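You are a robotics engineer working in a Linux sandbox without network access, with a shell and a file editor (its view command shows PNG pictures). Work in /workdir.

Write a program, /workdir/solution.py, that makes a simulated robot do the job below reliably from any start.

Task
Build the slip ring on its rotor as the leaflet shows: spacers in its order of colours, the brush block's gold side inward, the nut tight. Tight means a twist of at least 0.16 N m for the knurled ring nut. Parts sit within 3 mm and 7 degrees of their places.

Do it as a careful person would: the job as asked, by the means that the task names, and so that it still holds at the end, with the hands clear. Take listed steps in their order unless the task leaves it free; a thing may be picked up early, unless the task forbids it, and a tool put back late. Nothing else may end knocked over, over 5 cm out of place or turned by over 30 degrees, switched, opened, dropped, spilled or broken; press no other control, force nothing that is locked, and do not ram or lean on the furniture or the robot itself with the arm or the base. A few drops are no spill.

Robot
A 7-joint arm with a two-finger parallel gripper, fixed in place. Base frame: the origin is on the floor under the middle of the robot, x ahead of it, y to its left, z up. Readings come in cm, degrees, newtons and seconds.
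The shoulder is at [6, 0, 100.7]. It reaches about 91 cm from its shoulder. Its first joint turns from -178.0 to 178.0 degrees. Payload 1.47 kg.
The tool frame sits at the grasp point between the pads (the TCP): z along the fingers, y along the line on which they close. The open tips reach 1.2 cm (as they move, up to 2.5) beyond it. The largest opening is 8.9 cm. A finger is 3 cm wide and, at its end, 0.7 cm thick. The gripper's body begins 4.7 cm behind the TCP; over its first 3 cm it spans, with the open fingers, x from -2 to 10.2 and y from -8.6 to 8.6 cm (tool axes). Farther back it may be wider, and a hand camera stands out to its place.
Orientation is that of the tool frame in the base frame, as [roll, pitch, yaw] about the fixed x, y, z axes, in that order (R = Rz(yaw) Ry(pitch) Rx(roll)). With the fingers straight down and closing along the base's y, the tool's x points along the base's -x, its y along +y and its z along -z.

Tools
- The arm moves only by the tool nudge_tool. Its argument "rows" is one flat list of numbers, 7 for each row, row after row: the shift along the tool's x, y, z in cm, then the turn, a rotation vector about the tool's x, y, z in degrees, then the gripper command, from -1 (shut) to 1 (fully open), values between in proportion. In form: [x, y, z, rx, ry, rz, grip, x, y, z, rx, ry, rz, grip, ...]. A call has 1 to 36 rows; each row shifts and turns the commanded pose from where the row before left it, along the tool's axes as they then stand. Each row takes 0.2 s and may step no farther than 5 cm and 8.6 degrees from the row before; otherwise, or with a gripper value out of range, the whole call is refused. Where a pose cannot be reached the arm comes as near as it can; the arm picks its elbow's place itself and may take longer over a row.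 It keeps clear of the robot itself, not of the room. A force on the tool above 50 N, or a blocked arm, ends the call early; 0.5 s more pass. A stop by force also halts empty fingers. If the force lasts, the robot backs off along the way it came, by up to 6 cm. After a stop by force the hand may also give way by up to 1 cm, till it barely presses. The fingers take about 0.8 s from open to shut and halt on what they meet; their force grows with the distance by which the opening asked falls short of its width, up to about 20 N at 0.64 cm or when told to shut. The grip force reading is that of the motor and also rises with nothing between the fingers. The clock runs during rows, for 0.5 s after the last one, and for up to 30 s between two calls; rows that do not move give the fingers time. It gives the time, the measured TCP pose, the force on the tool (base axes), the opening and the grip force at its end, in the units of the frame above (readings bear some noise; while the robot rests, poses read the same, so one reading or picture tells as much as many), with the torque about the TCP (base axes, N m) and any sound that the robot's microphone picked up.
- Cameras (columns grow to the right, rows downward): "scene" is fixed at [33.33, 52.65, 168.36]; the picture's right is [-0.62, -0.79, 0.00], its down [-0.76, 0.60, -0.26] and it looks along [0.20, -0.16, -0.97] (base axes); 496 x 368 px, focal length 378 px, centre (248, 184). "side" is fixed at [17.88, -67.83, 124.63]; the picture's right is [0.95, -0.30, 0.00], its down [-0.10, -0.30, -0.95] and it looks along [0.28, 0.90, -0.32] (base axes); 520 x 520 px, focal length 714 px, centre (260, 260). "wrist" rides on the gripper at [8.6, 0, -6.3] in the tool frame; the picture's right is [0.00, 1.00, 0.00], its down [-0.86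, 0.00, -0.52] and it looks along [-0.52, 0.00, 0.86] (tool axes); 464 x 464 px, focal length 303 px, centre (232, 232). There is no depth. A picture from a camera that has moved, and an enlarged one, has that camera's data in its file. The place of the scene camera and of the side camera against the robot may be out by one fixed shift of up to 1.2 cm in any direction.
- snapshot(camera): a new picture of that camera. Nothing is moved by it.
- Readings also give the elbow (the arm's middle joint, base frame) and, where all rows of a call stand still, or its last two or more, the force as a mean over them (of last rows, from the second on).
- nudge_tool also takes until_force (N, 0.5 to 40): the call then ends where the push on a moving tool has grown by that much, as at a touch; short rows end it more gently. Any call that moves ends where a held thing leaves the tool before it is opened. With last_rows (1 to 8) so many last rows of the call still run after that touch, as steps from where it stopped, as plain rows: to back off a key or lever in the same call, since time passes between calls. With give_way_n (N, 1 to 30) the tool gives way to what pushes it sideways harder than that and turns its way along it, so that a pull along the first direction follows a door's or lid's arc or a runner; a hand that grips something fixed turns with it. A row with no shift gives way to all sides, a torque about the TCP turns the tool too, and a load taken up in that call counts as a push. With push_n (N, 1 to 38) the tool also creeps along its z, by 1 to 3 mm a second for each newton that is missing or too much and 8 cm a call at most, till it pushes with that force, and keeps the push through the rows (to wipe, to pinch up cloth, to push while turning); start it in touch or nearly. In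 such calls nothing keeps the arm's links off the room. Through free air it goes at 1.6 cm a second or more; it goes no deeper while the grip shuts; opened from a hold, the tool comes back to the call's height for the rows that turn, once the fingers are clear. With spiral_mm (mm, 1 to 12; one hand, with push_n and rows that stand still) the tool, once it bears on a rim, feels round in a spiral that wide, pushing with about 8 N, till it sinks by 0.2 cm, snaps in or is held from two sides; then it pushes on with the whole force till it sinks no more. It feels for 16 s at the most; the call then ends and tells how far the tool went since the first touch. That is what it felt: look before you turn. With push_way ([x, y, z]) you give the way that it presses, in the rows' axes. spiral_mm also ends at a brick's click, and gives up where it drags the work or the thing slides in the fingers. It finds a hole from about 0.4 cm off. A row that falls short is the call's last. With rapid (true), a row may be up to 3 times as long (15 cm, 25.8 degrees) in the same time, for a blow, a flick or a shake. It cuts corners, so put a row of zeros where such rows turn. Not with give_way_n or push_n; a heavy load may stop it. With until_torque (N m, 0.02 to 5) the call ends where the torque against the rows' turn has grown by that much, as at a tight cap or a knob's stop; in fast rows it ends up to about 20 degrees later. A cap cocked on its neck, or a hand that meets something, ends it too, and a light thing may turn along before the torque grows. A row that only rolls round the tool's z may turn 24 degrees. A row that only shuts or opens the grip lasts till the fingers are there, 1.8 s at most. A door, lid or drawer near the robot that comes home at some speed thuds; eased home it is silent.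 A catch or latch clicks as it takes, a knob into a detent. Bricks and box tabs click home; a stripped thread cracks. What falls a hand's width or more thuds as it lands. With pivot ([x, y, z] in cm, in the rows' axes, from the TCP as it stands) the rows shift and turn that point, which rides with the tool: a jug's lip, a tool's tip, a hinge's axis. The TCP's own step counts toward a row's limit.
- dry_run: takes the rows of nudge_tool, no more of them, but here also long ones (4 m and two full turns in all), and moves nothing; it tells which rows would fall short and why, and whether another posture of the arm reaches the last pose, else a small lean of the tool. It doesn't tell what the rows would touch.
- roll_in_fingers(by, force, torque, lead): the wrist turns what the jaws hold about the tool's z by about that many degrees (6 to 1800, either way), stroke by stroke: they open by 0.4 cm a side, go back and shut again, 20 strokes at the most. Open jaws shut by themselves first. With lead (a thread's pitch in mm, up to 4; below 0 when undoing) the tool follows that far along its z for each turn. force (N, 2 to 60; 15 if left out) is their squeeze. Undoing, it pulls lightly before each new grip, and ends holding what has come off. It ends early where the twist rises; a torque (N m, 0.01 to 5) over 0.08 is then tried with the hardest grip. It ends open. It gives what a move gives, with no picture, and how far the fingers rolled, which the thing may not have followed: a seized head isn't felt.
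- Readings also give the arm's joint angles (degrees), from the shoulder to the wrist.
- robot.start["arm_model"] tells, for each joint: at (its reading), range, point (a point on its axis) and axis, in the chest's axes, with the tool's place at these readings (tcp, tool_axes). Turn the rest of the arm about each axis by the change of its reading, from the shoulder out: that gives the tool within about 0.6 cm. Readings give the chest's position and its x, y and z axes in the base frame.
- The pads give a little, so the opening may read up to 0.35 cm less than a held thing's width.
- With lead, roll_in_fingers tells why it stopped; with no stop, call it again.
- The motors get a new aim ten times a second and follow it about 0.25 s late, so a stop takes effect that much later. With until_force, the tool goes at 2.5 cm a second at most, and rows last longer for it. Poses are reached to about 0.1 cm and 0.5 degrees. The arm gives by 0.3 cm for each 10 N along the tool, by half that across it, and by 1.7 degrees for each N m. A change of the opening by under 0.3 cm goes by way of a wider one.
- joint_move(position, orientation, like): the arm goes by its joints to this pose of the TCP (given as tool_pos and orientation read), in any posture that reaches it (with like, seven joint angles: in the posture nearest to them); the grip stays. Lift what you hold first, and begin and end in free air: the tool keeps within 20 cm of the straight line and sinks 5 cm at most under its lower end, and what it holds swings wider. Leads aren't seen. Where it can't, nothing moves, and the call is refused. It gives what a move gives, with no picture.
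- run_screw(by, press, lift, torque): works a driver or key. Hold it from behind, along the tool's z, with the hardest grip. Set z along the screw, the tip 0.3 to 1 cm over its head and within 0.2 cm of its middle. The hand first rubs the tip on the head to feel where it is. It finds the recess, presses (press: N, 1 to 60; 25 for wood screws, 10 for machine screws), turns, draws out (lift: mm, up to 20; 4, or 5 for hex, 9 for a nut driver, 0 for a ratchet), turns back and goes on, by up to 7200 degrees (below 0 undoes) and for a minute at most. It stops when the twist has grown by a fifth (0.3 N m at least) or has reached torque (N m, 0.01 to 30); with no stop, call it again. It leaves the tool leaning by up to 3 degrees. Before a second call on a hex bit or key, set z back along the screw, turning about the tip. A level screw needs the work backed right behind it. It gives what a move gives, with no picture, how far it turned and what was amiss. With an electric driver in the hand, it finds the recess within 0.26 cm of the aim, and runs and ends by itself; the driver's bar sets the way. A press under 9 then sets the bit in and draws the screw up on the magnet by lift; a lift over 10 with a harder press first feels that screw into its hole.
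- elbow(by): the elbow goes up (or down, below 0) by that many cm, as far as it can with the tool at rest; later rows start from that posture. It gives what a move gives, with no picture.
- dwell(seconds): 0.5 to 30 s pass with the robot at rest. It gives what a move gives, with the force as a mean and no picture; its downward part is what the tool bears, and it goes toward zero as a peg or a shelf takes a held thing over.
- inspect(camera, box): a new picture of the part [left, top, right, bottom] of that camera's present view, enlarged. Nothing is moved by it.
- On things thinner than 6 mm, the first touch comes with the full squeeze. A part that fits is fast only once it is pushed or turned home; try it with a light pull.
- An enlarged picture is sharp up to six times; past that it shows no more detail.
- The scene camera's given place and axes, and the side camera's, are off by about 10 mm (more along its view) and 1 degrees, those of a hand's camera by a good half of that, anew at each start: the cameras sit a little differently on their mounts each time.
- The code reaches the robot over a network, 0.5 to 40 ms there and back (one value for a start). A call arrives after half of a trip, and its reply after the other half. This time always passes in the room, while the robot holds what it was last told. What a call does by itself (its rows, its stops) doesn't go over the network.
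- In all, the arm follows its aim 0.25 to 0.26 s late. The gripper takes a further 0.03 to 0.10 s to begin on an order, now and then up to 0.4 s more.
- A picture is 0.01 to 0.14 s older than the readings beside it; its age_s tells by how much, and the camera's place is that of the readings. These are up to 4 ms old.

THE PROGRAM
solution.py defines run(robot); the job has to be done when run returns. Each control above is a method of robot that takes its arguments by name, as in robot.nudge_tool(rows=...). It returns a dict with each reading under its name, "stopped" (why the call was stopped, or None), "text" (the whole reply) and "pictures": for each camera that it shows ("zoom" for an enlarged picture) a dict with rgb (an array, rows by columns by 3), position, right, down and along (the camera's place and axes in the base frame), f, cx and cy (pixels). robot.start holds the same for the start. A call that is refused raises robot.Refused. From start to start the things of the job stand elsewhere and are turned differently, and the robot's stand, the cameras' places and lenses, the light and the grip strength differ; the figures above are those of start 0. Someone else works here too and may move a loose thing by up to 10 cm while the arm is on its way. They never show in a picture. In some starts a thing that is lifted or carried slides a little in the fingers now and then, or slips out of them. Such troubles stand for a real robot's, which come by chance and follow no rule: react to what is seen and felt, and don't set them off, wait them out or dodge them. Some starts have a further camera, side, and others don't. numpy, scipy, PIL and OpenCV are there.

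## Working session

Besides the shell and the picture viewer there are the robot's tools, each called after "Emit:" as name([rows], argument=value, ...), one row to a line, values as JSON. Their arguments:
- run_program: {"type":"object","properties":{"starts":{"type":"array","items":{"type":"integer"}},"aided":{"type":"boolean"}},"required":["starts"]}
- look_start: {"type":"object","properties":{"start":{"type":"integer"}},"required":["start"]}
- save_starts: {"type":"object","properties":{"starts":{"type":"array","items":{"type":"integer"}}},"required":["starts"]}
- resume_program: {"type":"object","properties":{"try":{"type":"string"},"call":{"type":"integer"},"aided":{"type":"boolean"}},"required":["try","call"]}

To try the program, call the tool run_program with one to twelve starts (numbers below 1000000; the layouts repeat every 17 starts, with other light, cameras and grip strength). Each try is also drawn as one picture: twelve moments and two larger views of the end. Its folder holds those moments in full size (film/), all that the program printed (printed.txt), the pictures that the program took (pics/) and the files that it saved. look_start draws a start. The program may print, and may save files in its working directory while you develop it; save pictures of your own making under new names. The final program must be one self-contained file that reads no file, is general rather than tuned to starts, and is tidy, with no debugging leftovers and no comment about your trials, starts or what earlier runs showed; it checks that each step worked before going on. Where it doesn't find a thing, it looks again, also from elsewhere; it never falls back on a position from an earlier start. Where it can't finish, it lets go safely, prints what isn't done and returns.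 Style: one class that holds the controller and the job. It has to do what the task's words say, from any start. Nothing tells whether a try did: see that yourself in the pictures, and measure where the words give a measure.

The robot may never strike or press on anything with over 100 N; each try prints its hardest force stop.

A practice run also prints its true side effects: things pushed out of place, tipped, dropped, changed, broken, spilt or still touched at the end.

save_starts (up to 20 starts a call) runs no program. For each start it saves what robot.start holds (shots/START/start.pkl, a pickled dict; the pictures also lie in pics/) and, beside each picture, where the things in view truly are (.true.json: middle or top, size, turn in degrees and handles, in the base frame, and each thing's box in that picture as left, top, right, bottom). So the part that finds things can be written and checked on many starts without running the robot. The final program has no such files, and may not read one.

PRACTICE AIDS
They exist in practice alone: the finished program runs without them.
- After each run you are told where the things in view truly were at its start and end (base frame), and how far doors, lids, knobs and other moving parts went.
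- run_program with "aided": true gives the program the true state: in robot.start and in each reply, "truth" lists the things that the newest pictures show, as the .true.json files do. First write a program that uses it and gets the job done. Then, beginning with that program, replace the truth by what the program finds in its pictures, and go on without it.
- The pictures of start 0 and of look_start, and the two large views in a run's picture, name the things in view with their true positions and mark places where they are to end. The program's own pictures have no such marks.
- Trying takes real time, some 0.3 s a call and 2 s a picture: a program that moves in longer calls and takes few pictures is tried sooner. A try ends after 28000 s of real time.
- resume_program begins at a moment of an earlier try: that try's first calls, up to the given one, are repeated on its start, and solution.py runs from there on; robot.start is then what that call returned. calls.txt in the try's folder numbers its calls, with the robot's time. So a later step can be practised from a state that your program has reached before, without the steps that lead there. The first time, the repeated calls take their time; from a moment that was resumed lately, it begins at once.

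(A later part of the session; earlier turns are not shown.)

Emit:
run_program(starts=[9013,9014,9015,9016,9017,9018])

```text
start 9013: the program ran to its end; ended at 703 s after 339 calls; force stops 0; side effects: none; picture: runs/050_start9013/film.png
truly, at the start (base frame, cm): ball bearing middle [18.7, 53.0, 74.5], turned 135.0 degrees; red spacer middle [29.8, 55.9, 74.4], turned 64.0 degrees; brass contact ring middle [27.9, 45.4, 74.4], turned 170.0 degrees; purple spacer middle [55.0, 15.0, 74.4], turned -116.0 degrees; brass contact ring middle [36.0, 61.3, 74.4], turned -113.0 degrees; green spacer middle [54.4, 42.7, 74.4], turned 8.0 degrees; brass contact ring middle [40.9, 44.7, 74.4], turned 67.0 degrees; blue spacer middle [24.9, 36.9, 74.4], turned -138.0 degrees; ball bearing middle [41.9, 19.6, 74.5], turned 23.0 degrees; clear housing middle [59.3, 36.4, 77.9], turned 92.0 degrees; orange brush block middle [55.8, 25.5, 77.7], turned -82.0 degrees; end cover middle [37.7, 28.7, 74.4], turned 85.0 degrees; knurled ring nut middle [50.5, 11.4, 74.6], turned 67.0 degrees; slip ring rotor middle [44.9, 35.0, 80.4], turned -45.0 degrees; brush stand middle [55.8, 25.5, 74.9], turned -82.0 degrees
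truly, at the end (base frame, cm): ball bearing middle [44.9, 35.0, 83.7], turned 53.0 degrees; red spacer middle [44.9, 35.0, 77.8], turned 34.0 degrees; brass contact ring middle [44.9, 35.0, 80.3], turned 150.0 degrees; purple spacer middle [44.9, 35.0, 79.5], turned -96.0 degrees; brass contact ring middle [44.9, 35.0, 82.0], turned -132.0 degrees; green spacer middle [44.9, 35.0, 81.1], turned -80.0 degrees; brass contact ring middle [44.9, 35.0, 78.6], turned 64.0 degrees; blue spacer middle [44.9, 35.0, 82.8], turned -158.0 degrees; ball bearing middle [44.9, 35.0, 76.9], turned 34.0 degrees; clear housing middle [44.5, 34.6, 80.3], turned -44.0 degrees; orange brush block middle [43.1, 33.1, 80.5], turned -44.0 degrees; end cover middle [44.9, 35.0, 84.7], turned 67.0 degrees; knurled ring nut middle [44.9, 35.0, 85.8], turned 100.0 degrees; slip ring rotor middle [44.9, 35.0, 80.4], turned -43.0 degrees; brush stand middle [55.8, 25.5, 74.9], turned -82.0 degrees; leaflet middle [63.4, 54.4, 87.3], turned -44.0 degrees
The slip ring is built and its nut is tight.

start 9014: the program ran to its end; ended at 753 s after 366 calls; force stops 0; side effects: none; picture: runs/050_start9014/film.png
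truly, at the start (base frame, cm): ball bearing middle [14.5, 55.2, 74.5], turned -157.0 degrees; red spacer middle [33.1, 42.2, 74.4], turned -121.0 degrees; brass contact ring middle [37.5, 38.1, 74.4], turned 111.0 degrees; purple spacer middle [34.2, 70.8, 74.4], turned 17.0 degrees; brass contact ring middle [31.7, 65.1, 74.4], turned -67.0 degrees; green spacer middle [40.3, 62.7, 74.4], turned -16.0 degrees; brass contact ring middle [48.2, 52.8, 74.4], turned -60.0 degrees; blue spacer middle [44.1, 57.8, 74.4], turned -145.0 degrees; ball bearing middle [32.0, 34.9, 74.5], turned -160.0 degrees; clear housing middle [65.3, 35.3, 77.9], turned 8.0 degrees; orange brush block middle [54.2, 34.9, 77.7], turned -21.0 degrees; end cover middle [23.7, 48.9, 74.4], turned 60.0 degrees; knurled ring nut middle [43.8, 28.9, 74.6], turned -147.0 degrees; scrap tray middle [5.3, 69.6, 75.4], turned -45.0 degrees; black clamp knob middle [-6.0, 79.5, 83.2], turned -45.0 degrees; blue contact lid middle [-6.0, 79.5, 81.7], turned -45.0 degrees
truly, at the end (base frame, cm): ball bearing middle [41.4, 45.6, 76.9], turned 178.0 degrees; red spacer middle [41.4, 45.6, 77.8], turned 166.0 degrees; brass contact ring middle [41.4, 45.6, 78.6], turned -104.0 degrees; purple spacer middle [41.4, 45.6, 79.5], turned 23.0 degrees; brass contact ring middle [41.3, 45.6, 82.0], turned -82.0 degrees; green spacer middle [41.4, 45.6, 81.1], turned -55.0 degrees; brass contact ring middle [41.4, 45.6, 80.3], turned -108.0 degrees; blue spacer middle [41.3, 45.6, 82.8], turned 170.0 degrees; ball bearing middle [41.4, 45.6, 83.7], turned -105.0 degrees; clear housing middle [41.0, 45.2, 80.3], turned -44.0 degrees; orange brush block middle [39.6, 43.8, 80.5], turned -44.0 degrees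; end cover middle [41.4, 45.6, 84.7], turned 44.0 degrees; knurled ring nut middle [41.4, 45.6, 85.8], turned -124.0 degrees; slip ring rotor middle [41.4, 45.6, 80.4], turned -43.0 degrees; brush stand middle [54.1, 34.9, 74.9], turned -21.0 degrees; leaflet middle [60.7, 63.5, 87.3], turned -45.0 degrees
A part has slipped out of the fingers.
The slip ring is built and its nut is tight.

start 9015: the program ran to its end; ended at 699 s after 332 calls; force stops 0; side effects: none; picture: runs/050_start9015/film.png
truly, at the start (base frame, cm): ball bearing middle [18.9, 55.8, 74.5], turned -164.0 degrees; red spacer middle [32.7, 39.0, 74.4], turned -90.0 degrees; brass contact ring middle [40.2, 74.7, 74.4], turned 14.0 degrees; purple spacer middle [53.3, 49.2, 74.4], turned 19.0 degrees; brass contact ring middle [32.7, 60.4, 74.4], turned 89.0 degrees; green spacer middle [58.9, 45.6, 74.4], turned -123.0 degrees; brass contact ring middle [32.2, 48.0, 74.4], turned 154.0 degrees; blue spacer middle [35.6, 67.8, 74.4], turned 51.0 degrees; ball bearing middle [41.6, 52.4, 74.5], turned -27.0 degrees; clear housing middle [50.8, 26.9, 77.9], turned -140.0 degrees; orange brush block middle [62.9, 31.8, 77.7], turned -15.0 degrees; end cover middle [56.1, 15.8, 74.4], turned 131.0 degrees; knurled ring nut middle [56.5, 35.6, 74.6], turned -61.0 degrees; black clamp knob middle [-2.5, 76.0, 83.2], turned -45.0 degrees; scrap tray middle [8.8, 66.1, 75.4], turned -45.0 degrees; blue contact lid middle [-2.5, 76.0, 81.7], turned -45.0 degrees
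truly, at the end (base frame, cm): ball bearing middle [44.9, 42.1, 83.7], turned 168.0 degrees; red spacer middle [44.9, 42.1, 77.8], turned -117.0 degrees; brass contact ring middle [44.9, 42.1, 82.0], turned 28.0 degrees; purple spacer middle [44.9, 42.1, 79.5], turned 69.0 degrees; brass contact ring middle [44.9, 42.1, 80.3], turned 72.0 degrees; green spacer middle [44.9, 42.1, 81.1], turned -56.0 degrees; brass contact ring middle [44.9, 42.1, 78.6], turned 133.0 degrees; blue spacer middle [44.9, 42.1, 82.8], turned 30.0 degrees; ball bearing middle [44.9, 42.1, 76.9], turned -55.0 degrees; clear housing middle [44.5, 41.7, 80.3], turned -44.0 degrees; orange brush block middle [43.1, 40.2, 80.5], turned -44.0 degrees; end cover middle [44.9, 42.1, 84.7], turned 162.0 degrees; knurled ring nut middle [44.9, 42.1, 85.8], turned -17.0 degrees; slip ring rotor middle [44.9, 42.1, 80.4], turned -43.0 degrees; brush stand middle [62.9, 31.8, 74.9], turned -15.0 degrees; leaflet middle [64.3, 61.4, 87.3], turned -45.0 degrees
The slip ring is built and its nut is tight.

start 9016: the program ran to its end; ended at 766 s after 362 calls; force stops 0; side effects: none; picture: runs/050_start9016/film.png
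truly, at the start (base frame, cm): ball bearing middle [48.5, 56.3, 74.5], turned -172.0 degrees; red spacer middle [27.7, 69.4, 74.4], turned -95.0 degrees; brass contact ring middle [26.2, 57.2, 74.4], turned 170.0 degrees; purple spacer middle [35.9, 60.0, 74.4], turned -104.0 degrees; brass contact ring middle [42.3, 54.5, 74.4], turned -112.0 degrees; green spacer middle [24.1, 45.4, 74.4], turned -54.0 degrees; brass contact ring middle [45.0, 34.6, 74.4], turned -144.0 degrees; blue spacer middle [15.6, 64.0, 74.4], turned 17.0 degrees; ball bearing middle [50.5, 39.9, 74.5], turned -87.0 degrees; clear housing middle [29.3, 49.4, 77.9], turned 55.0 degrees; orange brush block middle [58.2, 30.7, 77.7], turned -7.0 degrees; end cover middle [63.1, 37.4, 74.4], turned 138.0 degrees; knurled ring nut middle [34.6, 41.4, 74.6], turned -79.0 degrees
truly, at the end (base frame, cm): ball bearing middle [41.4, 45.6, 76.9], turned 146.0 degrees; red spacer middle [41.4, 45.6, 77.8], turned -119.0 degrees; brass contact ring middle [41.3, 45.6, 82.0], turned 132.0 degrees; purple spacer middle [41.4, 45.6, 79.5], turned -120.0 degrees; brass contact ring middle [41.4, 45.6, 78.6], turned -124.0 degrees; green spacer middle [41.3, 45.6, 81.1], turned 141.0 degrees; brass contact ring middle [41.4, 45.6, 80.3], turned -116.0 degrees; blue spacer middle [41.3, 45.6, 82.8], turned -64.0 degrees; ball bearing middle [41.4, 45.6, 83.7], turned -79.0 degrees; clear housing middle [41.0, 45.2, 80.3], turned -46.0 degrees; orange brush block middle [39.6, 43.8, 80.5], turned -46.0 degrees; end cover middle [41.4, 45.6, 84.7], turned 156.0 degrees; knurled ring nut middle [41.4, 45.6, 85.8], turned -97.0 degrees; slip ring rotor middle [41.4, 45.6, 80.4], turned -47.0 degrees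; brush stand middle [58.2, 30.7, 74.9], turned -7.0 degrees; leaflet middle [60.7, 65.0, 87.3], turned -45.0 degrees
A part has slipped out of the fingers.
The slip ring is built and its nut is tight.

start 9017: the program ran to its end; ended at 686 s after 328 calls; force stops 0; side effects: none; picture: runs/050_start9017/film.png
truly, at the start (base frame, cm): ball bearing middle [27.8, 34.1, 74.5], turned -95.0 degrees; red spacer middle [32.1, 28.5, 74.4], turned 107.0 degrees; brass contact ring middle [22.1, 49.6, 74.4], turned 84.0 degrees; purple spacer middle [36.4, 43.8, 74.4], turned -74.0 degrees; brass contact ring middle [16.9, 37.8, 74.4], turned -17.0 degrees; green spacer middle [8.6, 47.1, 74.4], turned -99.0 degrees; brass contact ring middle [24.1, 55.7, 74.4], turned -86.0 degrees; blue spacer middle [23.3, 42.0, 74.4], turned -143.0 degrees; ball bearing middle [41.0, 47.8, 74.5], turned -111.0 degrees; clear housing middle [41.5, 19.5, 77.9], turned 88.0 degrees; orange brush block middle [54.5, 36.9, 77.7], turned -51.0 degrees; end cover middle [57.1, 26.6, 74.4], turned 57.0 degrees; knurled ring nut middle [44.6, 12.0, 74.6], turned -111.0 degrees; slip ring rotor middle [37.8, 35.0, 80.4], turned -45.0 degrees; leaflet middle [56.0, 54.3, 87.3], turned -46.0 degrees; brush stand middle [54.5, 36.9, 74.9], turned -51.0 degrees
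truly, at the end (base frame, cm): ball bearing middle [37.8, 35.0, 76.9], turned -121.0 degrees; red spacer middle [37.8, 35.0, 77.8], turned 67.0 degrees; brass contact ring middle [37.8, 35.0, 78.6], turned 54.0 degrees; purple spacer middle [37.8, 35.0, 79.5], turned -111.0 degrees; brass contact ring middle [37.8, 35.0, 80.3], turned -48.0 degrees; green spacer middle [37.8, 35.0, 81.1], turned -140.0 degrees; brass contact ring middle [37.8, 35.0, 82.0], turned -111.0 degrees; blue spacer middle [37.8, 35.0, 82.8], turned -167.0 degrees; ball bearing middle [37.8, 35.0, 83.7], turned -168.0 degrees; clear housing middle [37.4, 34.6, 80.3], turned -48.0 degrees; orange brush block middle [35.9, 33.3, 80.5], turned -48.0 degrees; end cover middle [37.8, 35.0, 84.7], turned 85.0 degrees; knurled ring nut middle [37.8, 35.0, 85.8], turned -70.0 degrees; slip ring rotor middle [37.8, 35.0, 80.4], turned -46.0 degrees; brush stand middle [54.6, 37.0, 74.9], turned -51.0 degrees; leaflet middle [56.0, 54.3, 87.3], turned -46.0 degrees
The slip ring is built and its nut is tight.

start 9018: the program ran to its end; ended at 793 s after 388 calls; force stops 0; side effects: none; picture: runs/050_start9018/film.png
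truly, at the start (base frame, cm): ball bearing middle [30.2, 58.1, 74.5], turned -28.0 degrees; red spacer middle [49.1, 23.1, 74.4], turned 12.0 degrees; brass contact ring middle [62.6, 32.7, 74.4], turned 66.0 degrees; purple spacer middle [33.4, 36.6, 74.4], turned 124.0 degrees; brass contact ring middle [38.2, 47.4, 74.4], turned -56.0 degrees; green spacer middle [38.2, 39.6, 74.4], turned -139.0 degrees; brass contact ring middle [44.8, 51.4, 74.4], turned -162.0 degrees; blue spacer middle [43.8, 62.3, 74.4], turned -161.0 degrees; ball bearing middle [29.1, 41.8, 74.5], turned -122.0 degrees; clear housing middle [41.7, 30.8, 77.9], turned 41.0 degrees; orange brush block middle [61.2, 14.2, 77.7], turned -28.0 degrees; end cover middle [76.4, 21.4, 74.4], turned -4.0 degrees; knurled ring nut middle [58.9, 25.9, 74.6], turned -118.0 degrees; slip ring rotor middle [52.0, 35.0, 80.4], turned -45.0 degrees; brush stand middle [61.2, 14.2, 74.9], turned -28.0 degrees
truly, at the end (base frame, cm): ball bearing middle [52.0, 35.1, 83.7], turned -28.0 degrees; red spacer middle [52.0, 35.0, 77.8], turned 23.0 degrees; brass contact ring middle [51.9, 35.0, 78.6], turned 76.0 degrees; purple spacer middle [52.0, 35.0, 79.5], turned 150.0 degrees; brass contact ring middle [52.0, 35.0, 82.0], turned -74.0 degrees; green spacer middle [52.0, 35.1, 81.1], turned -166.0 degrees; brass contact ring middle [52.0, 35.0, 80.3], turned -177.0 degrees; blue spacer middle [52.0, 35.1, 82.8], turned 169.0 degrees; ball bearing middle [52.0, 35.1, 76.9], turned -162.0 degrees; clear housing middle [51.5, 34.6, 80.3], turned -45.0 degrees; orange brush block middle [50.1, 33.2, 80.5], turned -45.0 degrees; end cover middle [52.0, 35.1, 84.7], turned 14.0 degrees; knurled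 ring nut middle [52.0, 35.0, 85.8], turned -100.0 degrees; slip ring rotor middle [52.0, 35.0, 80.4], turned -44.0 degrees; brush stand middle [61.2, 14.2, 74.9], turned -28.0 degrees; leaflet middle [71.8, 53.1, 87.3], turned -45.0 degrees
The slip ring is built and its nut is tight.
```

```bash
cd /workdir && md5sum solution.py final_e.py && wc solution.py
```

```text
ef2adb4a5b1b6c4f1439f4a68ec94808  solution.py
ef2adb4a5b1b6c4f1439f4a68ec94808  final_e.py
 1783 11371 90121 solution.py
```

Emit:
run_program(starts=[9019,9020,9021,9022,9023,9024])

```text
start 9019: the program ran to its end; ended at 945 s after 437 calls; force stops 0; side effects: none; picture: runs/051_start9019/film.png
truly, at the start (base frame, cm): ball bearing middle [28.7, 44.9, 74.5], turned 36.0 degrees; red spacer middle [13.1, 44.5, 74.4], turned -79.0 degrees; brass contact ring middle [35.5, 24.7, 74.4], turned 105.0 degrees; purple spacer middle [42.2, 28.6, 74.4], turned 151.0 degrees; brass contact ring middle [45.0, 38.1, 74.4], turned -96.0 degrees; green spacer middle [21.3, 41.8, 74.4], turned -37.0 degrees; brass contact ring middle [16.4, 57.2, 74.4], turned 110.0 degrees; blue spacer middle [34.8, 46.5, 74.4], turned -158.0 degrees; ball bearing middle [8.2, 38.7, 74.5], turned 57.0 degrees; clear housing middle [39.7, 19.7, 77.9], turned 47.0 degrees; orange brush block middle [49.1, 27.1, 77.7], turned -40.0 degrees; end cover middle [31.9, 14.7, 74.4], turned 59.0 degrees; knurled ring nut middle [36.0, 39.0, 74.6], turned 44.0 degrees; slip ring rotor middle [30.8, 35.0, 80.4], turned -45.0 degrees; scrap tray middle [-5.3, 59.0, 75.4], turned -45.0 degrees; leaflet middle [50.1, 54.4, 87.3], turned -45.0 degrees
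truly, at the end (base frame, cm): ball bearing middle [30.8, 35.0, 76.9], turned 42.0 degrees; red spacer middle [30.8, 35.0, 77.8], turned -96.0 degrees; brass contact ring middle [30.8, 35.0, 80.3], turned 20.0 degrees; purple spacer middle [30.8, 35.0, 79.5], turned -177.0 degrees; brass contact ring middle [30.8, 35.0, 78.6], turned -19.0 degrees; green spacer middle [30.8, 35.0, 81.1], turned -53.0 degrees; brass contact ring middle [30.8, 35.0, 82.0], turned 107.0 degrees; blue spacer middle [30.7, 35.0, 82.8], turned 160.0 degrees; ball bearing middle [30.8, 35.0, 83.7], turned 52.0 degrees; clear housing middle [30.4, 34.6, 80.3], turned -44.0 degrees; orange brush block middle [29.0, 33.1, 80.5], turned -45.0 degrees; end cover middle [30.8, 35.0, 84.7], turned 87.0 degrees; knurled ring nut middle [30.8, 35.0, 85.8], turned -123.0 degrees; slip ring rotor middle [30.8, 35.0, 80.4], turned -43.0 degrees; brush stand middle [49.2, 27.1, 74.9], turned -41.0 degrees; leaflet middle [50.1, 54.4, 87.3], turned -45.0 degrees
A part has slipped out of the fingers.
A part has slipped out of the fingers.
A part has slipped out of the fingers.
The slip ring is built and its nut is tight.

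start 9020: the program ran to its end; ended at 689 s after 339 calls; force stops 0; side effects: none; picture: runs/051_start9020/film.png
truly, at the start (base frame, cm): ball bearing middle [34.5, -21.3, 74.5], turned 152.0 degrees; red spacer middle [28.7, -33.1, 74.4], turned 154.0 degrees; brass contact ring middle [37.7, -41.9, 74.4], turned -91.0 degrees; purple spacer middle [20.2, -36.4, 74.4], turned -46.0 degrees; brass contact ring middle [22.6, -31.0, 74.4], turned 123.0 degrees; green spacer middle [41.9, -36.3, 74.4], turned -100.0 degrees; brass contact ring middle [51.3, -29.1, 74.4], turned -59.0 degrees; blue spacer middle [46.8, -23.1, 74.4], turned 33.0 degrees; ball bearing middle [15.1, -43.5, 74.5], turned -54.0 degrees; clear housing middle [33.5, -53.8, 77.9], turned -85.0 degrees; orange brush block middle [17.7, -50.7, 77.7], turned -173.0 degrees; end cover middle [6.7, -60.9, 74.4], turned -32.0 degrees; knurled ring nut middle [5.9, -52.7, 74.6], turned 9.0 degrees; scrap tray middle [52.0, -8.8, 75.4], turned -135.0 degrees; black clamp knob middle [61.9, 2.5, 83.2], turned -135.0 degrees; blue contact lid middle [61.9, 2.5, 81.7], turned -135.0 degrees
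truly, at the end (base frame, cm): ball bearing middle [28.0, -44.9, 83.7], turned 124.0 degrees; red spacer middle [28.0, -44.9, 77.8], turned 153.0 degrees; brass contact ring middle [28.0, -44.9, 80.3], turned -151.0 degrees; purple spacer middle [28.0, -44.9, 79.5], turned -28.0 degrees; brass contact ring middle [27.9, -44.9, 78.6], turned 155.0 degrees; green spacer middle [28.0, -44.9, 81.1], turned -117.0 degrees; brass contact ring middle [27.9, -44.9, 82.0], turned -79.0 degrees; blue spacer middle [28.0, -44.9, 82.8], turned -1.0 degrees; ball bearing middle [28.0, -44.9, 76.9], turned 104.0 degrees; clear housing middle [27.6, -44.5, 80.3], turned -134.0 degrees; orange brush block middle [26.2, -43.0, 80.5], turned -134.0 degrees; end cover middle [27.9, -44.9, 84.7], turned -6.0 degrees; knurled ring nut middle [27.9, -44.9, 85.8], turned 43.0 degrees; slip ring rotor middle [27.9, -44.9, 80.4], turned -134.0 degrees; brush stand middle [17.7, -50.7, 74.9], turned -173.0 degrees; leaflet middle [44.7, -65.2, 87.3], turned -133.0 degrees
The slip ring is built and its nut is tight.

start 9021: the program ran to its end; ended at 690 s after 336 calls; force stops 0; side effects: none; picture: runs/051_start9021/film.png
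truly, at the start (base frame, cm): ball bearing middle [69.4, 28.0, 74.5], turned 24.0 degrees; red spacer middle [39.8, 60.9, 74.4], turned -125.0 degrees; brass contact ring middle [66.1, 16.5, 74.4], turned 68.0 degrees; purple spacer middle [35.8, 38.1, 74.4], turned -115.0 degrees; brass contact ring middle [39.0, 46.6, 74.4], turned 46.0 degrees; green spacer middle [59.3, 40.9, 74.4], turned 134.0 degrees; brass contact ring middle [47.6, 45.1, 74.4], turned -82.0 degrees; blue spacer middle [33.6, 43.4, 74.4], turned 45.0 degrees; ball bearing middle [60.1, 32.7, 74.5], turned 91.0 degrees; clear housing middle [66.0, 37.9, 77.9], turned -5.0 degrees; orange brush block middle [60.5, 23.9, 77.7], turned -73.0 degrees; end cover middle [64.5, 4.3, 74.4], turned -45.0 degrees; knurled ring nut middle [52.4, 22.7, 74.6], turned 47.0 degrees; slip ring rotor middle [52.0, 35.0, 80.4], turned -45.0 degrees; brush stand middle [60.5, 23.9, 74.9], turned -73.0 degrees
truly, at the end (base frame, cm): ball bearing middle [51.9, 35.0, 83.7], turned 40.0 degrees; red spacer middle [51.9, 35.0, 77.8], turned -148.0 degrees; brass contact ring middle [52.0, 35.0, 82.0], turned 102.0 degrees; purple spacer middle [51.9, 35.0, 79.5], turned -163.0 degrees; brass contact ring middle [52.0, 35.0, 80.3], turned 31.0 degrees; green spacer middle [52.0, 35.0, 81.1], turned -5.0 degrees; brass contact ring middle [51.9, 35.0, 78.6], turned -88.0 degrees; blue spacer middle [52.0, 35.0, 82.8], turned 27.0 degrees; ball bearing middle [52.0, 35.0, 76.9], turned 122.0 degrees; clear housing middle [51.5, 34.6, 80.3], turned -44.0 degrees; orange brush block middle [50.1, 33.1, 80.5], turned -44.0 degrees; end cover middle [52.0, 35.0, 84.7], turned -9.0 degrees; knurled ring nut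 middle [52.0, 35.0, 85.8], turned 68.0 degrees; slip ring rotor middle [52.0, 35.0, 80.4], turned -43.0 degrees; brush stand middle [60.5, 23.9, 74.9], turned -73.0 degrees; leaflet middle [71.3, 54.4, 87.3], turned -45.0 degrees
The slip ring is built and its nut is tight.

start 9022: the program ran to its end; ended at 690 s after 327 calls; force stops 0; side effects: none; picture: runs/051_start9022/film.png
truly, at the start (base frame, cm): ball bearing middle [46.9, 30.5, 74.5], turned -63.0 degrees; red spacer middle [27.5, 36.9, 74.4], turned 79.0 degrees; brass contact ring middle [31.4, 47.0, 74.4], turned -95.0 degrees; purple spacer middle [23.6, 52.4, 74.4], turned -77.0 degrees; brass contact ring middle [41.5, 21.5, 74.4], turned 73.0 degrees; green spacer middle [35.7, 55.1, 74.4], turned -95.0 degrees; brass contact ring middle [42.2, 43.7, 74.4], turned -170.0 degrees; blue spacer middle [21.2, 44.9, 74.4], turned 69.0 degrees; ball bearing middle [29.6, 27.4, 74.5], turned 94.0 degrees; clear housing middle [61.3, 28.3, 77.9], turned 76.0 degrees; orange brush block middle [54.5, 23.6, 77.7], turned -37.0 degrees; end cover middle [60.5, 16.4, 74.4], turned 94.0 degrees; knurled ring nut middle [48.2, 19.9, 74.6], turned -45.0 degrees; slip ring rotor middle [37.8, 35.0, 80.4], turned -45.0 degrees; scrap tray middle [1.8, 59.0, 75.4], turned -45.0 degrees
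truly, at the end (base frame, cm): ball bearing middle [37.8, 35.0, 83.7], turned -71.0 degrees; red spacer middle [37.9, 35.0, 77.8], turned 96.0 degrees; brass contact ring middle [37.8, 35.0, 80.3], turned -109.0 degrees; purple spacer middle [37.8, 35.0, 79.5], turned -98.0 degrees; brass contact ring middle [37.8, 35.0, 78.6], turned 89.0 degrees; green spacer middle [37.8, 35.0, 81.1], turned 180.0 degrees; brass contact ring middle [37.8, 35.0, 82.0], turned 158.0 degrees; blue spacer middle [37.8, 35.0, 82.8], turned 45.0 degrees; ball bearing middle [37.8, 35.0, 76.9], turned 73.0 degrees; clear housing middle [37.4, 34.6, 80.3], turned -45.0 degrees; orange brush block middle [36.0, 33.2, 80.5], turned -45.0 degrees; end cover middle [37.8, 35.0, 84.7], turned 126.0 degrees; knurled ring nut middle [37.8, 35.0, 85.8], turned -16.0 degrees; slip ring rotor middle [37.8, 35.0, 80.4], turned -45.0 degrees; brush stand middle [54.4, 23.6, 74.9], turned -37.0 degrees; leaflet middle [57.2, 54.4, 87.3], turned -45.0 degrees
The slip ring is built and its nut is tight.

start 9023: the program ran to its end; ended at 703 s after 337 calls; force stops 0; side effects: none; picture: runs/051_start9023/film.png
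truly, at the start (base frame, cm): ball bearing middle [48.9, 49.3, 74.5], turned -64.0 degrees; red spacer middle [45.9, 23.5, 74.4], turned 113.0 degrees; brass contact ring middle [55.0, 20.8, 74.4], turned -143.0 degrees; purple spacer middle [81.7, 19.3, 74.4], turned -127.0 degrees; brass contact ring middle [32.7, 48.5, 74.4], turned 67.0 degrees; green spacer middle [69.4, 33.6, 74.4], turned 7.0 degrees; brass contact ring middle [38.6, 51.9, 74.4], turned -57.0 degrees; blue spacer middle [59.5, 45.7, 74.4], turned -21.0 degrees; ball bearing middle [66.1, 28.3, 74.5], turned -129.0 degrees; clear housing middle [61.2, 14.6, 77.9], turned -144.0 degrees; orange brush block middle [68.5, 11.7, 77.7], turned -49.0 degrees; end cover middle [44.8, 31.2, 74.4], turned -26.0 degrees; knurled ring nut middle [60.8, 37.6, 74.6], turned 180.0 degrees; slip ring rotor middle [55.5, 31.5, 80.4], turned -45.0 degrees
truly, at the end (base frame, cm): ball bearing middle [55.5, 31.5, 83.7], turned -78.0 degrees; red spacer middle [55.5, 31.4, 77.8], turned 134.0 degrees; brass contact ring middle [55.5, 31.5, 78.6], turned 139.0 degrees; purple spacer middle [55.5, 31.4, 79.5], turned -110.0 degrees; brass contact ring middle [55.5, 31.5, 80.3], turned 39.0 degrees; green spacer middle [55.5, 31.4, 81.1], turned 42.0 degrees; brass contact ring middle [55.5, 31.4, 82.0], turned -82.0 degrees; blue spacer middle [55.5, 31.4, 82.8], turned -30.0 degrees; ball bearing middle [55.5, 31.5, 76.9], turned -136.0 degrees; clear housing middle [55.1, 31.1, 80.3], turned -46.0 degrees; orange brush block middle [53.6, 29.7, 80.5], turned -46.0 degrees; end cover middle [55.5, 31.4, 84.7], turned -143.0 degrees; knurled ring nut middle [55.5, 31.5, 85.8], turned 175.0 degrees; slip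 ring rotor middle [55.5, 31.5, 80.4], turned -45.0 degrees; brush stand middle [68.5, 11.7, 74.9], turned -49.0 degrees; leaflet middle [74.6, 49.9, 87.3], turned -45.0 degrees
The slip ring is built and its nut is tight.

start 9024: the program ran to its end; ended at 682 s after 334 calls; force stops 0; side effects: none; picture: runs/051_start9024/film.png
truly, at the start (base frame, cm): ball bearing middle [54.9, -33.6, 74.5], turned 158.0 degrees; red spacer middle [15.4, -42.8, 74.4], turned 117.0 degrees; brass contact ring middle [24.0, -61.9, 74.4], turned 24.0 degrees; purple spacer middle [39.0, -34.6, 74.4], turned -32.0 degrees; brass contact ring middle [28.4, -58.4, 74.4], turned -132.0 degrees; green spacer middle [24.3, -31.0, 74.4], turned -61.0 degrees; brass contact ring middle [44.5, -39.1, 74.4], turned -7.0 degrees; blue spacer middle [47.4, -29.1, 74.4], turned -24.0 degrees; ball bearing middle [16.2, -50.8, 74.5], turned -149.0 degrees; clear housing middle [36.8, -49.3, 77.9], turned -148.0 degrees; orange brush block middle [15.6, -61.8, 77.7], turned -146.0 degrees; end cover middle [4.1, -59.5, 74.4], turned 153.0 degrees; knurled ring nut middle [6.8, -51.5, 74.6], turned 150.0 degrees; black clamp knob middle [61.9, 2.5, 83.2], turned -135.0 degrees; blue contact lid middle [61.9, 2.5, 81.7], turned -135.0 degrees; scrap tray middle [52.0, -8.8, 75.4], turned -135.0 degrees
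truly, at the end (base frame, cm): ball bearing middle [27.9, -44.9, 83.7], turned -149.0 degrees; red spacer middle [27.9, -44.9, 77.8], turned 141.0 degrees; brass contact ring middle [27.9, -44.9, 80.3], turned 96.0 degrees; purple spacer middle [27.9, -44.9, 79.5], turned -48.0 degrees; brass contact ring middle [27.9, -44.9, 78.6], turned -84.0 degrees; green spacer middle [27.9, -44.9, 81.1], turned -73.0 degrees; brass contact ring middle [27.9, -44.9, 82.0], turned -23.0 degrees; blue spacer middle [27.9, -44.9, 82.8], turned -51.0 degrees; ball bearing middle [27.9, -44.9, 76.9], turned -152.0 degrees; clear housing middle [27.5, -44.5, 80.3], turned -133.0 degrees; orange brush block middle [26.0, -43.1, 80.5], turned -133.0 degrees; end cover middle [27.9, -44.9, 84.7], turned -177.0 degrees; knurled ring nut middle [27.9, -44.9, 85.8], turned -176.0 degrees; slip ring rotor middle [27.9, -44.9, 80.4], turned -133.0 degrees; brush stand middle [15.6, -61.8, 74.9], turned -145.0 degrees; leaflet middle [49.0, -62.0, 87.3], turned -135.0 degrees
The slip ring is built and its nut is tight.
```

View /workdir/runs/051_start9019/film.png

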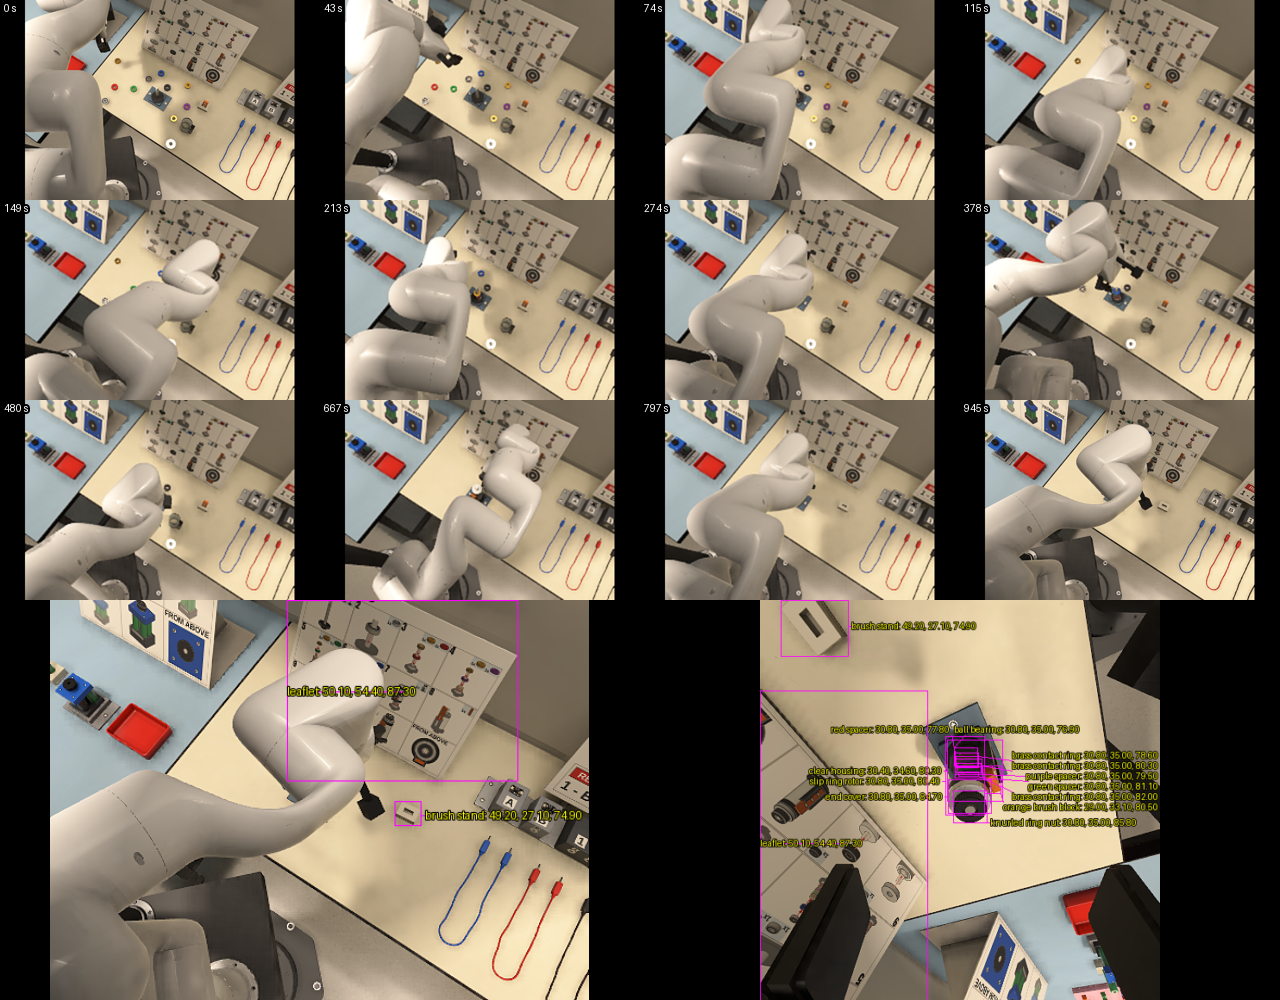

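```bash
cd /workdir && ls runs/051_start9019 && grep -n -i -E "left the|slip|thud|leaves" runs/051_start9019/calls.txt | cut -c1-300 | head -20; head -3 runs/051_start9019/calls.txt | cut -c1-300
```

```text
calls.txt
film
film.png
pics
printed.txt
solution.py
1 0.7 s nudge_tool
2 5.3 s nudge_tool
3 5.3 s snapshot
```

Emit:
run_program(starts=[9025,9026,9027,9028,9029,9030])

```text
start 9025: the program ran to its end; ended at 714 s after 342 calls; force stops 0; side effects: none; picture: runs/052_start9025/film.png
truly, at the start (base frame, cm): ball bearing middle [50.4, 51.5, 74.5], turned 4.0 degrees; red spacer middle [40.1, 49.6, 74.4], turned 85.0 degrees; brass contact ring middle [54.6, 46.5, 74.4], turned 70.0 degrees; purple spacer middle [34.2, 45.3, 74.4], turned 112.0 degrees; brass contact ring middle [27.0, 40.6, 74.4], turned -160.0 degrees; green spacer middle [42.9, 32.4, 74.4], turned 48.0 degrees; brass contact ring middle [59.2, 43.8, 74.4], turned 135.0 degrees; blue spacer middle [66.5, 36.2, 74.4], turned -150.0 degrees; ball bearing middle [40.2, 40.8, 74.5], turned -32.0 degrees; clear housing middle [64.3, 12.9, 77.9], turned -73.0 degrees; orange brush block middle [73.7, 29.0, 77.7], turned -13.0 degrees; end cover middle [55.8, 17.8, 74.4], turned 26.0 degrees; knurled ring nut middle [48.2, 26.2, 74.6], turned 131.0 degrees; slip ring rotor middle [52.0, 35.0, 80.4], turned -45.0 degrees; brush stand middle [73.7, 29.0, 74.9], turned -13.0 degrees; leaflet middle [72.0, 52.7, 87.3], turned -43.0 degrees
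truly, at the end (base frame, cm): ball bearing middle [52.0, 35.0, 83.7], turned -58.0 degrees; red spacer middle [52.0, 34.9, 77.8], turned 71.0 degrees; brass contact ring middle [52.0, 35.0, 78.6], turned 121.0 degrees; purple spacer middle [52.0, 34.9, 79.5], turned 110.0 degrees; brass contact ring middle [52.0, 35.0, 80.3], turned 176.0 degrees; green spacer middle [52.0, 35.0, 81.1], turned 24.0 degrees; brass contact ring middle [52.0, 34.9, 82.0], turned 169.0 degrees; blue spacer middle [52.0, 35.0, 82.8], turned -114.0 degrees; ball bearing middle [52.0, 35.0, 76.9], turned -46.0 degrees; clear housing middle [51.5, 34.5, 80.3], turned -45.0 degrees; orange brush block middle [50.1, 33.1, 80.5], turned -45.0 degrees; end cover middle [52.0, 35.0, 84.7], turned 45.0 degrees; knurled ring nut middle [52.0, 35.0, 85.8], turned -75.0 degrees; slip ring rotor middle [52.0, 35.0, 80.4], turned -45.0 degrees; brush stand middle [73.8, 29.0, 74.9], turned -13.0 degrees; leaflet middle [72.0, 52.7, 87.3], turned -43.0 degrees
The slip ring is built and its nut is tight.

start 9026: the program ran to its end; ended at 768 s after 378 calls; force stops 0; side effects: none; picture: runs/052_start9026/film.png
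truly, at the start (base frame, cm): ball bearing middle [44.2, 23.1, 74.5], turned 159.0 degrees; red spacer middle [46.1, 51.6, 74.4], turned 64.0 degrees; brass contact ring middle [34.0, 67.8, 74.4], turned 180.0 degrees; purple spacer middle [52.0, 40.6, 74.4], turned 82.0 degrees; brass contact ring middle [49.9, 31.4, 74.4], turned 123.0 degrees; green spacer middle [21.9, 56.9, 74.4], turned -55.0 degrees; brass contact ring middle [28.7, 51.7, 74.4], turned -64.0 degrees; blue spacer middle [31.5, 57.0, 74.4], turned -46.0 degrees; ball bearing middle [16.9, 50.0, 74.5], turned 145.0 degrees; clear housing middle [39.3, 54.8, 77.9], turned -23.0 degrees; orange brush block middle [54.5, 17.6, 77.7], turned -16.0 degrees; end cover middle [34.8, 32.8, 74.4], turned -30.0 degrees; knurled ring nut middle [29.9, 45.0, 74.6], turned 104.0 degrees; brush stand middle [54.5, 17.6, 74.9], turned -16.0 degrees; blue lead middle [66.5, 9.9, 74.2]; slip ring rotor middle [41.4, 38.5, 80.4], turned -45.0 degrees
truly, at the end (base frame, cm): ball bearing middle [41.3, 38.5, 76.9], turned 168.0 degrees; red spacer middle [41.3, 38.6, 77.8], turned 158.0 degrees; brass contact ring middle [41.4, 38.6, 82.0], turned 170.0 degrees; purple spacer middle [41.4, 38.6, 79.5], turned 117.0 degrees; brass contact ring middle [41.3, 38.6, 78.6], turned 132.0 degrees; green spacer middle [41.3, 38.6, 81.1], turned -84.0 degrees; brass contact ring middle [41.4, 38.6, 80.3], turned -83.0 degrees; blue spacer middle [41.4, 38.6, 82.8], turned -143.0 degrees; ball bearing middle [41.4, 38.6, 83.7], turned 115.0 degrees; clear housing middle [41.0, 38.1, 80.3], turned -44.0 degrees; orange brush block middle [39.6, 36.6, 80.5], turned -44.0 degrees; end cover middle [41.4, 38.6, 84.7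], turned -71.0 degrees; knurled ring nut middle [41.4, 38.6, 85.8], turned 100.0 degrees; slip ring rotor middle [41.4, 38.6, 80.4], turned -45.0 degrees; brush stand middle [54.5, 17.6, 74.9], turned -16.0 degrees; leaflet middle [60.7, 57.9, 87.3], turned -45.0 degrees
A part has slipped out of the fingers.
The slip ring is built and its nut is tight.

start 9027: the program ran to its end; ended at 711 s after 346 calls; force stops 0; side effects: none; picture: runs/052_start9027/film.png
truly, at the start (base frame, cm): ball bearing middle [48.5, 54.0, 74.5], turned -68.0 degrees; red spacer middle [56.3, 52.7, 74.4], turned -137.0 degrees; brass contact ring middle [58.9, 45.4, 74.4], turned 113.0 degrees; purple spacer middle [46.4, 30.5, 74.4], turned -125.0 degrees; brass contact ring middle [69.1, 54.3, 74.4], turned 53.0 degrees; green spacer middle [65.0, 43.3, 74.4], turned 36.0 degrees; brass contact ring middle [49.8, 39.6, 74.4], turned 134.0 degrees; blue spacer middle [44.6, 47.6, 74.4], turned 29.0 degrees; ball bearing middle [59.0, 61.8, 74.5], turned 29.0 degrees; clear housing middle [63.5, 22.8, 77.9], turned 6.0 degrees; orange brush block middle [57.1, 19.9, 77.7], turned -124.0 degrees; end cover middle [49.3, 11.5, 74.4], turned -76.0 degrees; knurled ring nut middle [50.8, 24.8, 74.6], turned 75.0 degrees; slip ring rotor middle [56.5, 33.0, 80.4], turned -90.0 degrees; brush stand middle [57.1, 19.9, 74.9], turned -124.0 degrees
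truly, at the end (base frame, cm): ball bearing middle [56.5, 33.0, 76.9], turned -85.0 degrees; red spacer middle [56.5, 33.0, 77.8], turned -159.0 degrees; brass contact ring middle [56.5, 33.1, 78.6], turned 116.0 degrees; purple spacer middle [56.5, 33.0, 79.5], turned -139.0 degrees; brass contact ring middle [56.5, 33.1, 80.3], turned 45.0 degrees; green spacer middle [56.5, 33.1, 81.1], turned 34.0 degrees; brass contact ring middle [56.5, 33.0, 82.0], turned 82.0 degrees; blue spacer middle [56.5, 33.0, 82.8], turned 11.0 degrees; ball bearing middle [56.5, 33.0, 83.7], turned 13.0 degrees; clear housing middle [55.9, 33.0, 80.3], turned -89.0 degrees; orange brush block middle [53.9, 32.9, 80.5], turned -89.0 degrees; end cover middle [56.5, 33.0, 84.7], turned -57.0 degrees; knurled ring nut middle [56.5, 33.0, 85.8], turned -143.0 degrees; slip ring rotor middle [56.5, 33.0, 80.4], turned -89.0 degrees; brush stand middle [57.0, 19.9, 74.9], turned -124.0 degrees; leaflet middle [83.9, 33.0, 87.3], turned -90.0 degrees
The slip ring is built and its nut is tight.

start 9028: the program ran to its end; ended at 884 s after 417 calls; force stops 0; side effects: none; picture: runs/052_start9028/film.png
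truly, at the start (base frame, cm): ball bearing middle [28.5, 31.4, 74.5], turned 9.0 degrees; red spacer middle [50.6, 30.5, 74.4], turned -163.0 degrees; brass contact ring middle [35.0, 44.3, 74.4], turned 167.0 degrees; purple spacer middle [15.5, 45.1, 74.4], turned -66.0 degrees; brass contact ring middle [48.9, 42.3, 74.4], turned -71.0 degrees; green spacer middle [24.1, 58.3, 74.4], turned 166.0 degrees; brass contact ring middle [20.9, 53.0, 74.4], turned -34.0 degrees; blue spacer middle [29.3, 47.3, 74.4], turned -65.0 degrees; ball bearing middle [14.0, 52.0, 74.5], turned 37.0 degrees; clear housing middle [57.0, 15.3, 77.9], turned 138.0 degrees; orange brush block middle [59.2, 25.5, 77.7], turned -42.0 degrees; end cover middle [39.6, 49.4, 74.4], turned 81.0 degrees; knurled ring nut middle [43.0, 25.4, 74.6], turned -76.0 degrees; slip ring rotor middle [37.8, 35.0, 80.4], turned -45.0 degrees; brush stand middle [59.2, 25.5, 74.9], turned -42.0 degrees; blue lead middle [62.9, 6.4, 74.2]
truly, at the end (base frame, cm): ball bearing middle [37.8, 35.0, 76.9], turned 14.0 degrees; red spacer middle [37.8, 35.0, 77.8], turned -166.0 degrees; brass contact ring middle [37.8, 35.0, 80.3], turned 118.0 degrees; purple spacer middle [37.8, 35.0, 79.5], turned -90.0 degrees; brass contact ring middle [37.8, 35.0, 78.6], turned 94.0 degrees; green spacer middle [37.8, 35.0, 81.1], turned 151.0 degrees; brass contact ring middle [37.8, 35.0, 82.0], turned -60.0 degrees; blue spacer middle [37.8, 35.0, 82.8], turned -79.0 degrees; ball bearing middle [37.8, 35.0, 83.7], turned -4.0 degrees; clear housing middle [37.4, 34.6, 80.3], turned -46.0 degrees; orange brush block middle [35.9, 33.2, 80.5], turned -46.0 degrees; end cover middle [37.8, 35.0, 84.7],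 turned 10.0 degrees; knurled ring nut middle [37.8, 35.0, 85.8], turned -56.0 degrees; slip ring rotor middle [37.8, 35.0, 80.4], turned -44.0 degrees; brush stand middle [59.1, 25.6, 74.9], turned -42.0 degrees; leaflet middle [57.2, 54.4, 87.3], turned -45.0 degrees
A part has slipped out of the fingers.
The slip ring is built and its nut is tight.

start 9029: the program ran to its end; ended at 725 s after 356 calls; force stops 0; side effects: none; picture: runs/052_start9029/film.png
truly, at the start (base frame, cm): ball bearing middle [25.9, 59.2, 74.5], turned 94.0 degrees; red spacer middle [25.4, 40.0, 74.4], turned -141.0 degrees; brass contact ring middle [33.2, 46.4, 74.4], turned -157.0 degrees; purple spacer middle [53.2, 39.9, 74.4], turned -168.0 degrees; brass contact ring middle [29.8, 51.5, 74.4], turned -120.0 degrees; green spacer middle [22.5, 45.3, 74.4], turned -83.0 degrees; brass contact ring middle [34.7, 54.9, 74.4], turned 116.0 degrees; blue spacer middle [40.1, 50.4, 74.4], turned -2.0 degrees; ball bearing middle [43.0, 21.9, 74.5], turned -102.0 degrees; clear housing middle [61.2, 34.6, 77.9], turned -44.0 degrees; orange brush block middle [52.6, 25.5, 77.7], turned -54.0 degrees; end cover middle [63.9, 20.9, 74.4], turned -8.0 degrees; knurled ring nut middle [55.8, 16.5, 74.6], turned 162.0 degrees; scrap tray middle [5.3, 62.6, 75.4], turned -45.0 degrees; blue contact lid middle [-6.0, 72.5, 81.7], turned -45.0 degrees; scorched cell middle [-6.0, 70.5, 78.2], turned -45.0 degrees
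truly, at the end (base frame, cm): ball bearing middle [41.3, 38.5, 83.7], turned 83.0 degrees; red spacer middle [41.3, 38.5, 77.8], turned -139.0 degrees; brass contact ring middle [41.3, 38.5, 78.6], turned 161.0 degrees; purple spacer middle [41.4, 38.5, 79.5], turned 41.0 degrees; brass contact ring middle [41.3, 38.5, 82.0], turned -136.0 degrees; green spacer middle [41.3, 38.5, 81.1], turned -101.0 degrees; brass contact ring middle [41.3, 38.5, 80.3], turned 102.0 degrees; blue spacer middle [41.3, 38.5, 82.8], turned -4.0 degrees; ball bearing middle [41.4, 38.5, 76.9], turned -109.0 degrees; clear housing middle [40.9, 38.1, 80.3], turned -45.0 degrees; orange brush block middle [39.5, 36.6, 80.5], turned -45.0 degrees; end cover middle [41.4, 38.5, 84.7], turned 41.0 degrees; knurled ring nut middle [41.4, 38.5, 85.8], turned -168.0 degrees; slip ring rotor middle [41.4, 38.5, 80.4], turned -44.0 degrees; brush stand middle [52.7, 25.6, 74.9], turned -54.0 degrees; leaflet middle [60.7, 57.9, 87.3], turned -45.0 degrees
The slip ring is built and its nut is tight.

start 9030: the program ran to its end; ended at 732 s after 348 calls; force stops 0; side effects: none; picture: runs/052_start9030/film.png
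truly, at the start (base frame, cm): ball bearing middle [18.7, 53.0, 74.5], turned 135.0 degrees; red spacer middle [29.8, 55.9, 74.4], turned 64.0 degrees; brass contact ring middle [27.9, 45.4, 74.4], turned 170.0 degrees; purple spacer middle [55.0, 15.0, 74.4], turned -116.0 degrees; brass contact ring middle [36.0, 61.3, 74.4], turned -113.0 degrees; green spacer middle [54.4, 42.7, 74.4], turned 8.0 degrees; brass contact ring middle [40.9, 44.7, 74.4], turned 67.0 degrees; blue spacer middle [24.9, 36.9, 74.4], turned -138.0 degrees; ball bearing middle [41.9, 19.6, 74.5], turned 23.0 degrees; clear housing middle [59.3, 36.4, 77.9], turned 92.0 degrees; orange brush block middle [55.8, 25.5, 77.7], turned -82.0 degrees; end cover middle [37.7, 28.7, 74.4], turned 85.0 degrees; knurled ring nut middle [50.5, 11.4, 74.6], turned 67.0 degrees; slip ring rotor middle [44.9, 35.0, 80.4], turned -45.0 degrees; brush stand middle [55.8, 25.5, 74.9], turned -82.0 degrees; blue lead middle [70.0, 6.4, 74.2]
truly, at the end (base frame, cm): ball bearing middle [44.9, 35.0, 83.7], turned 51.0 degrees; red spacer middle [44.9, 35.0, 77.8], turned 42.0 degrees; brass contact ring middle [44.9, 35.0, 80.3], turned 147.0 degrees; purple spacer middle [44.9, 35.0, 79.5], turned -87.0 degrees; brass contact ring middle [44.9, 35.0, 82.0], turned -135.0 degrees; green spacer middle [44.9, 35.0, 81.1], turned -82.0 degrees; brass contact ring middle [44.9, 35.0, 78.6], turned 68.0 degrees; blue spacer middle [44.9, 35.0, 82.8], turned -159.0 degrees; ball bearing middle [44.9, 35.0, 76.9], turned 31.0 degrees; clear housing middle [44.6, 34.6, 80.3], turned -43.0 degrees; orange brush block middle [43.2, 33.1, 80.5], turned -43.0 degrees; end cover middle [44.9, 35.0, 84.7], turned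 -75.0 degrees; knurled ring nut middle [44.9, 35.0, 85.8], turned 94.0 degrees; slip ring rotor middle [44.9, 35.0, 80.4], turned -45.0 degrees; brush stand middle [55.8, 25.4, 74.9], turned -83.0 degrees; leaflet middle [63.4, 54.4, 87.3], turned -44.0 degrees
The slip ring is built and its nut is tight.
```

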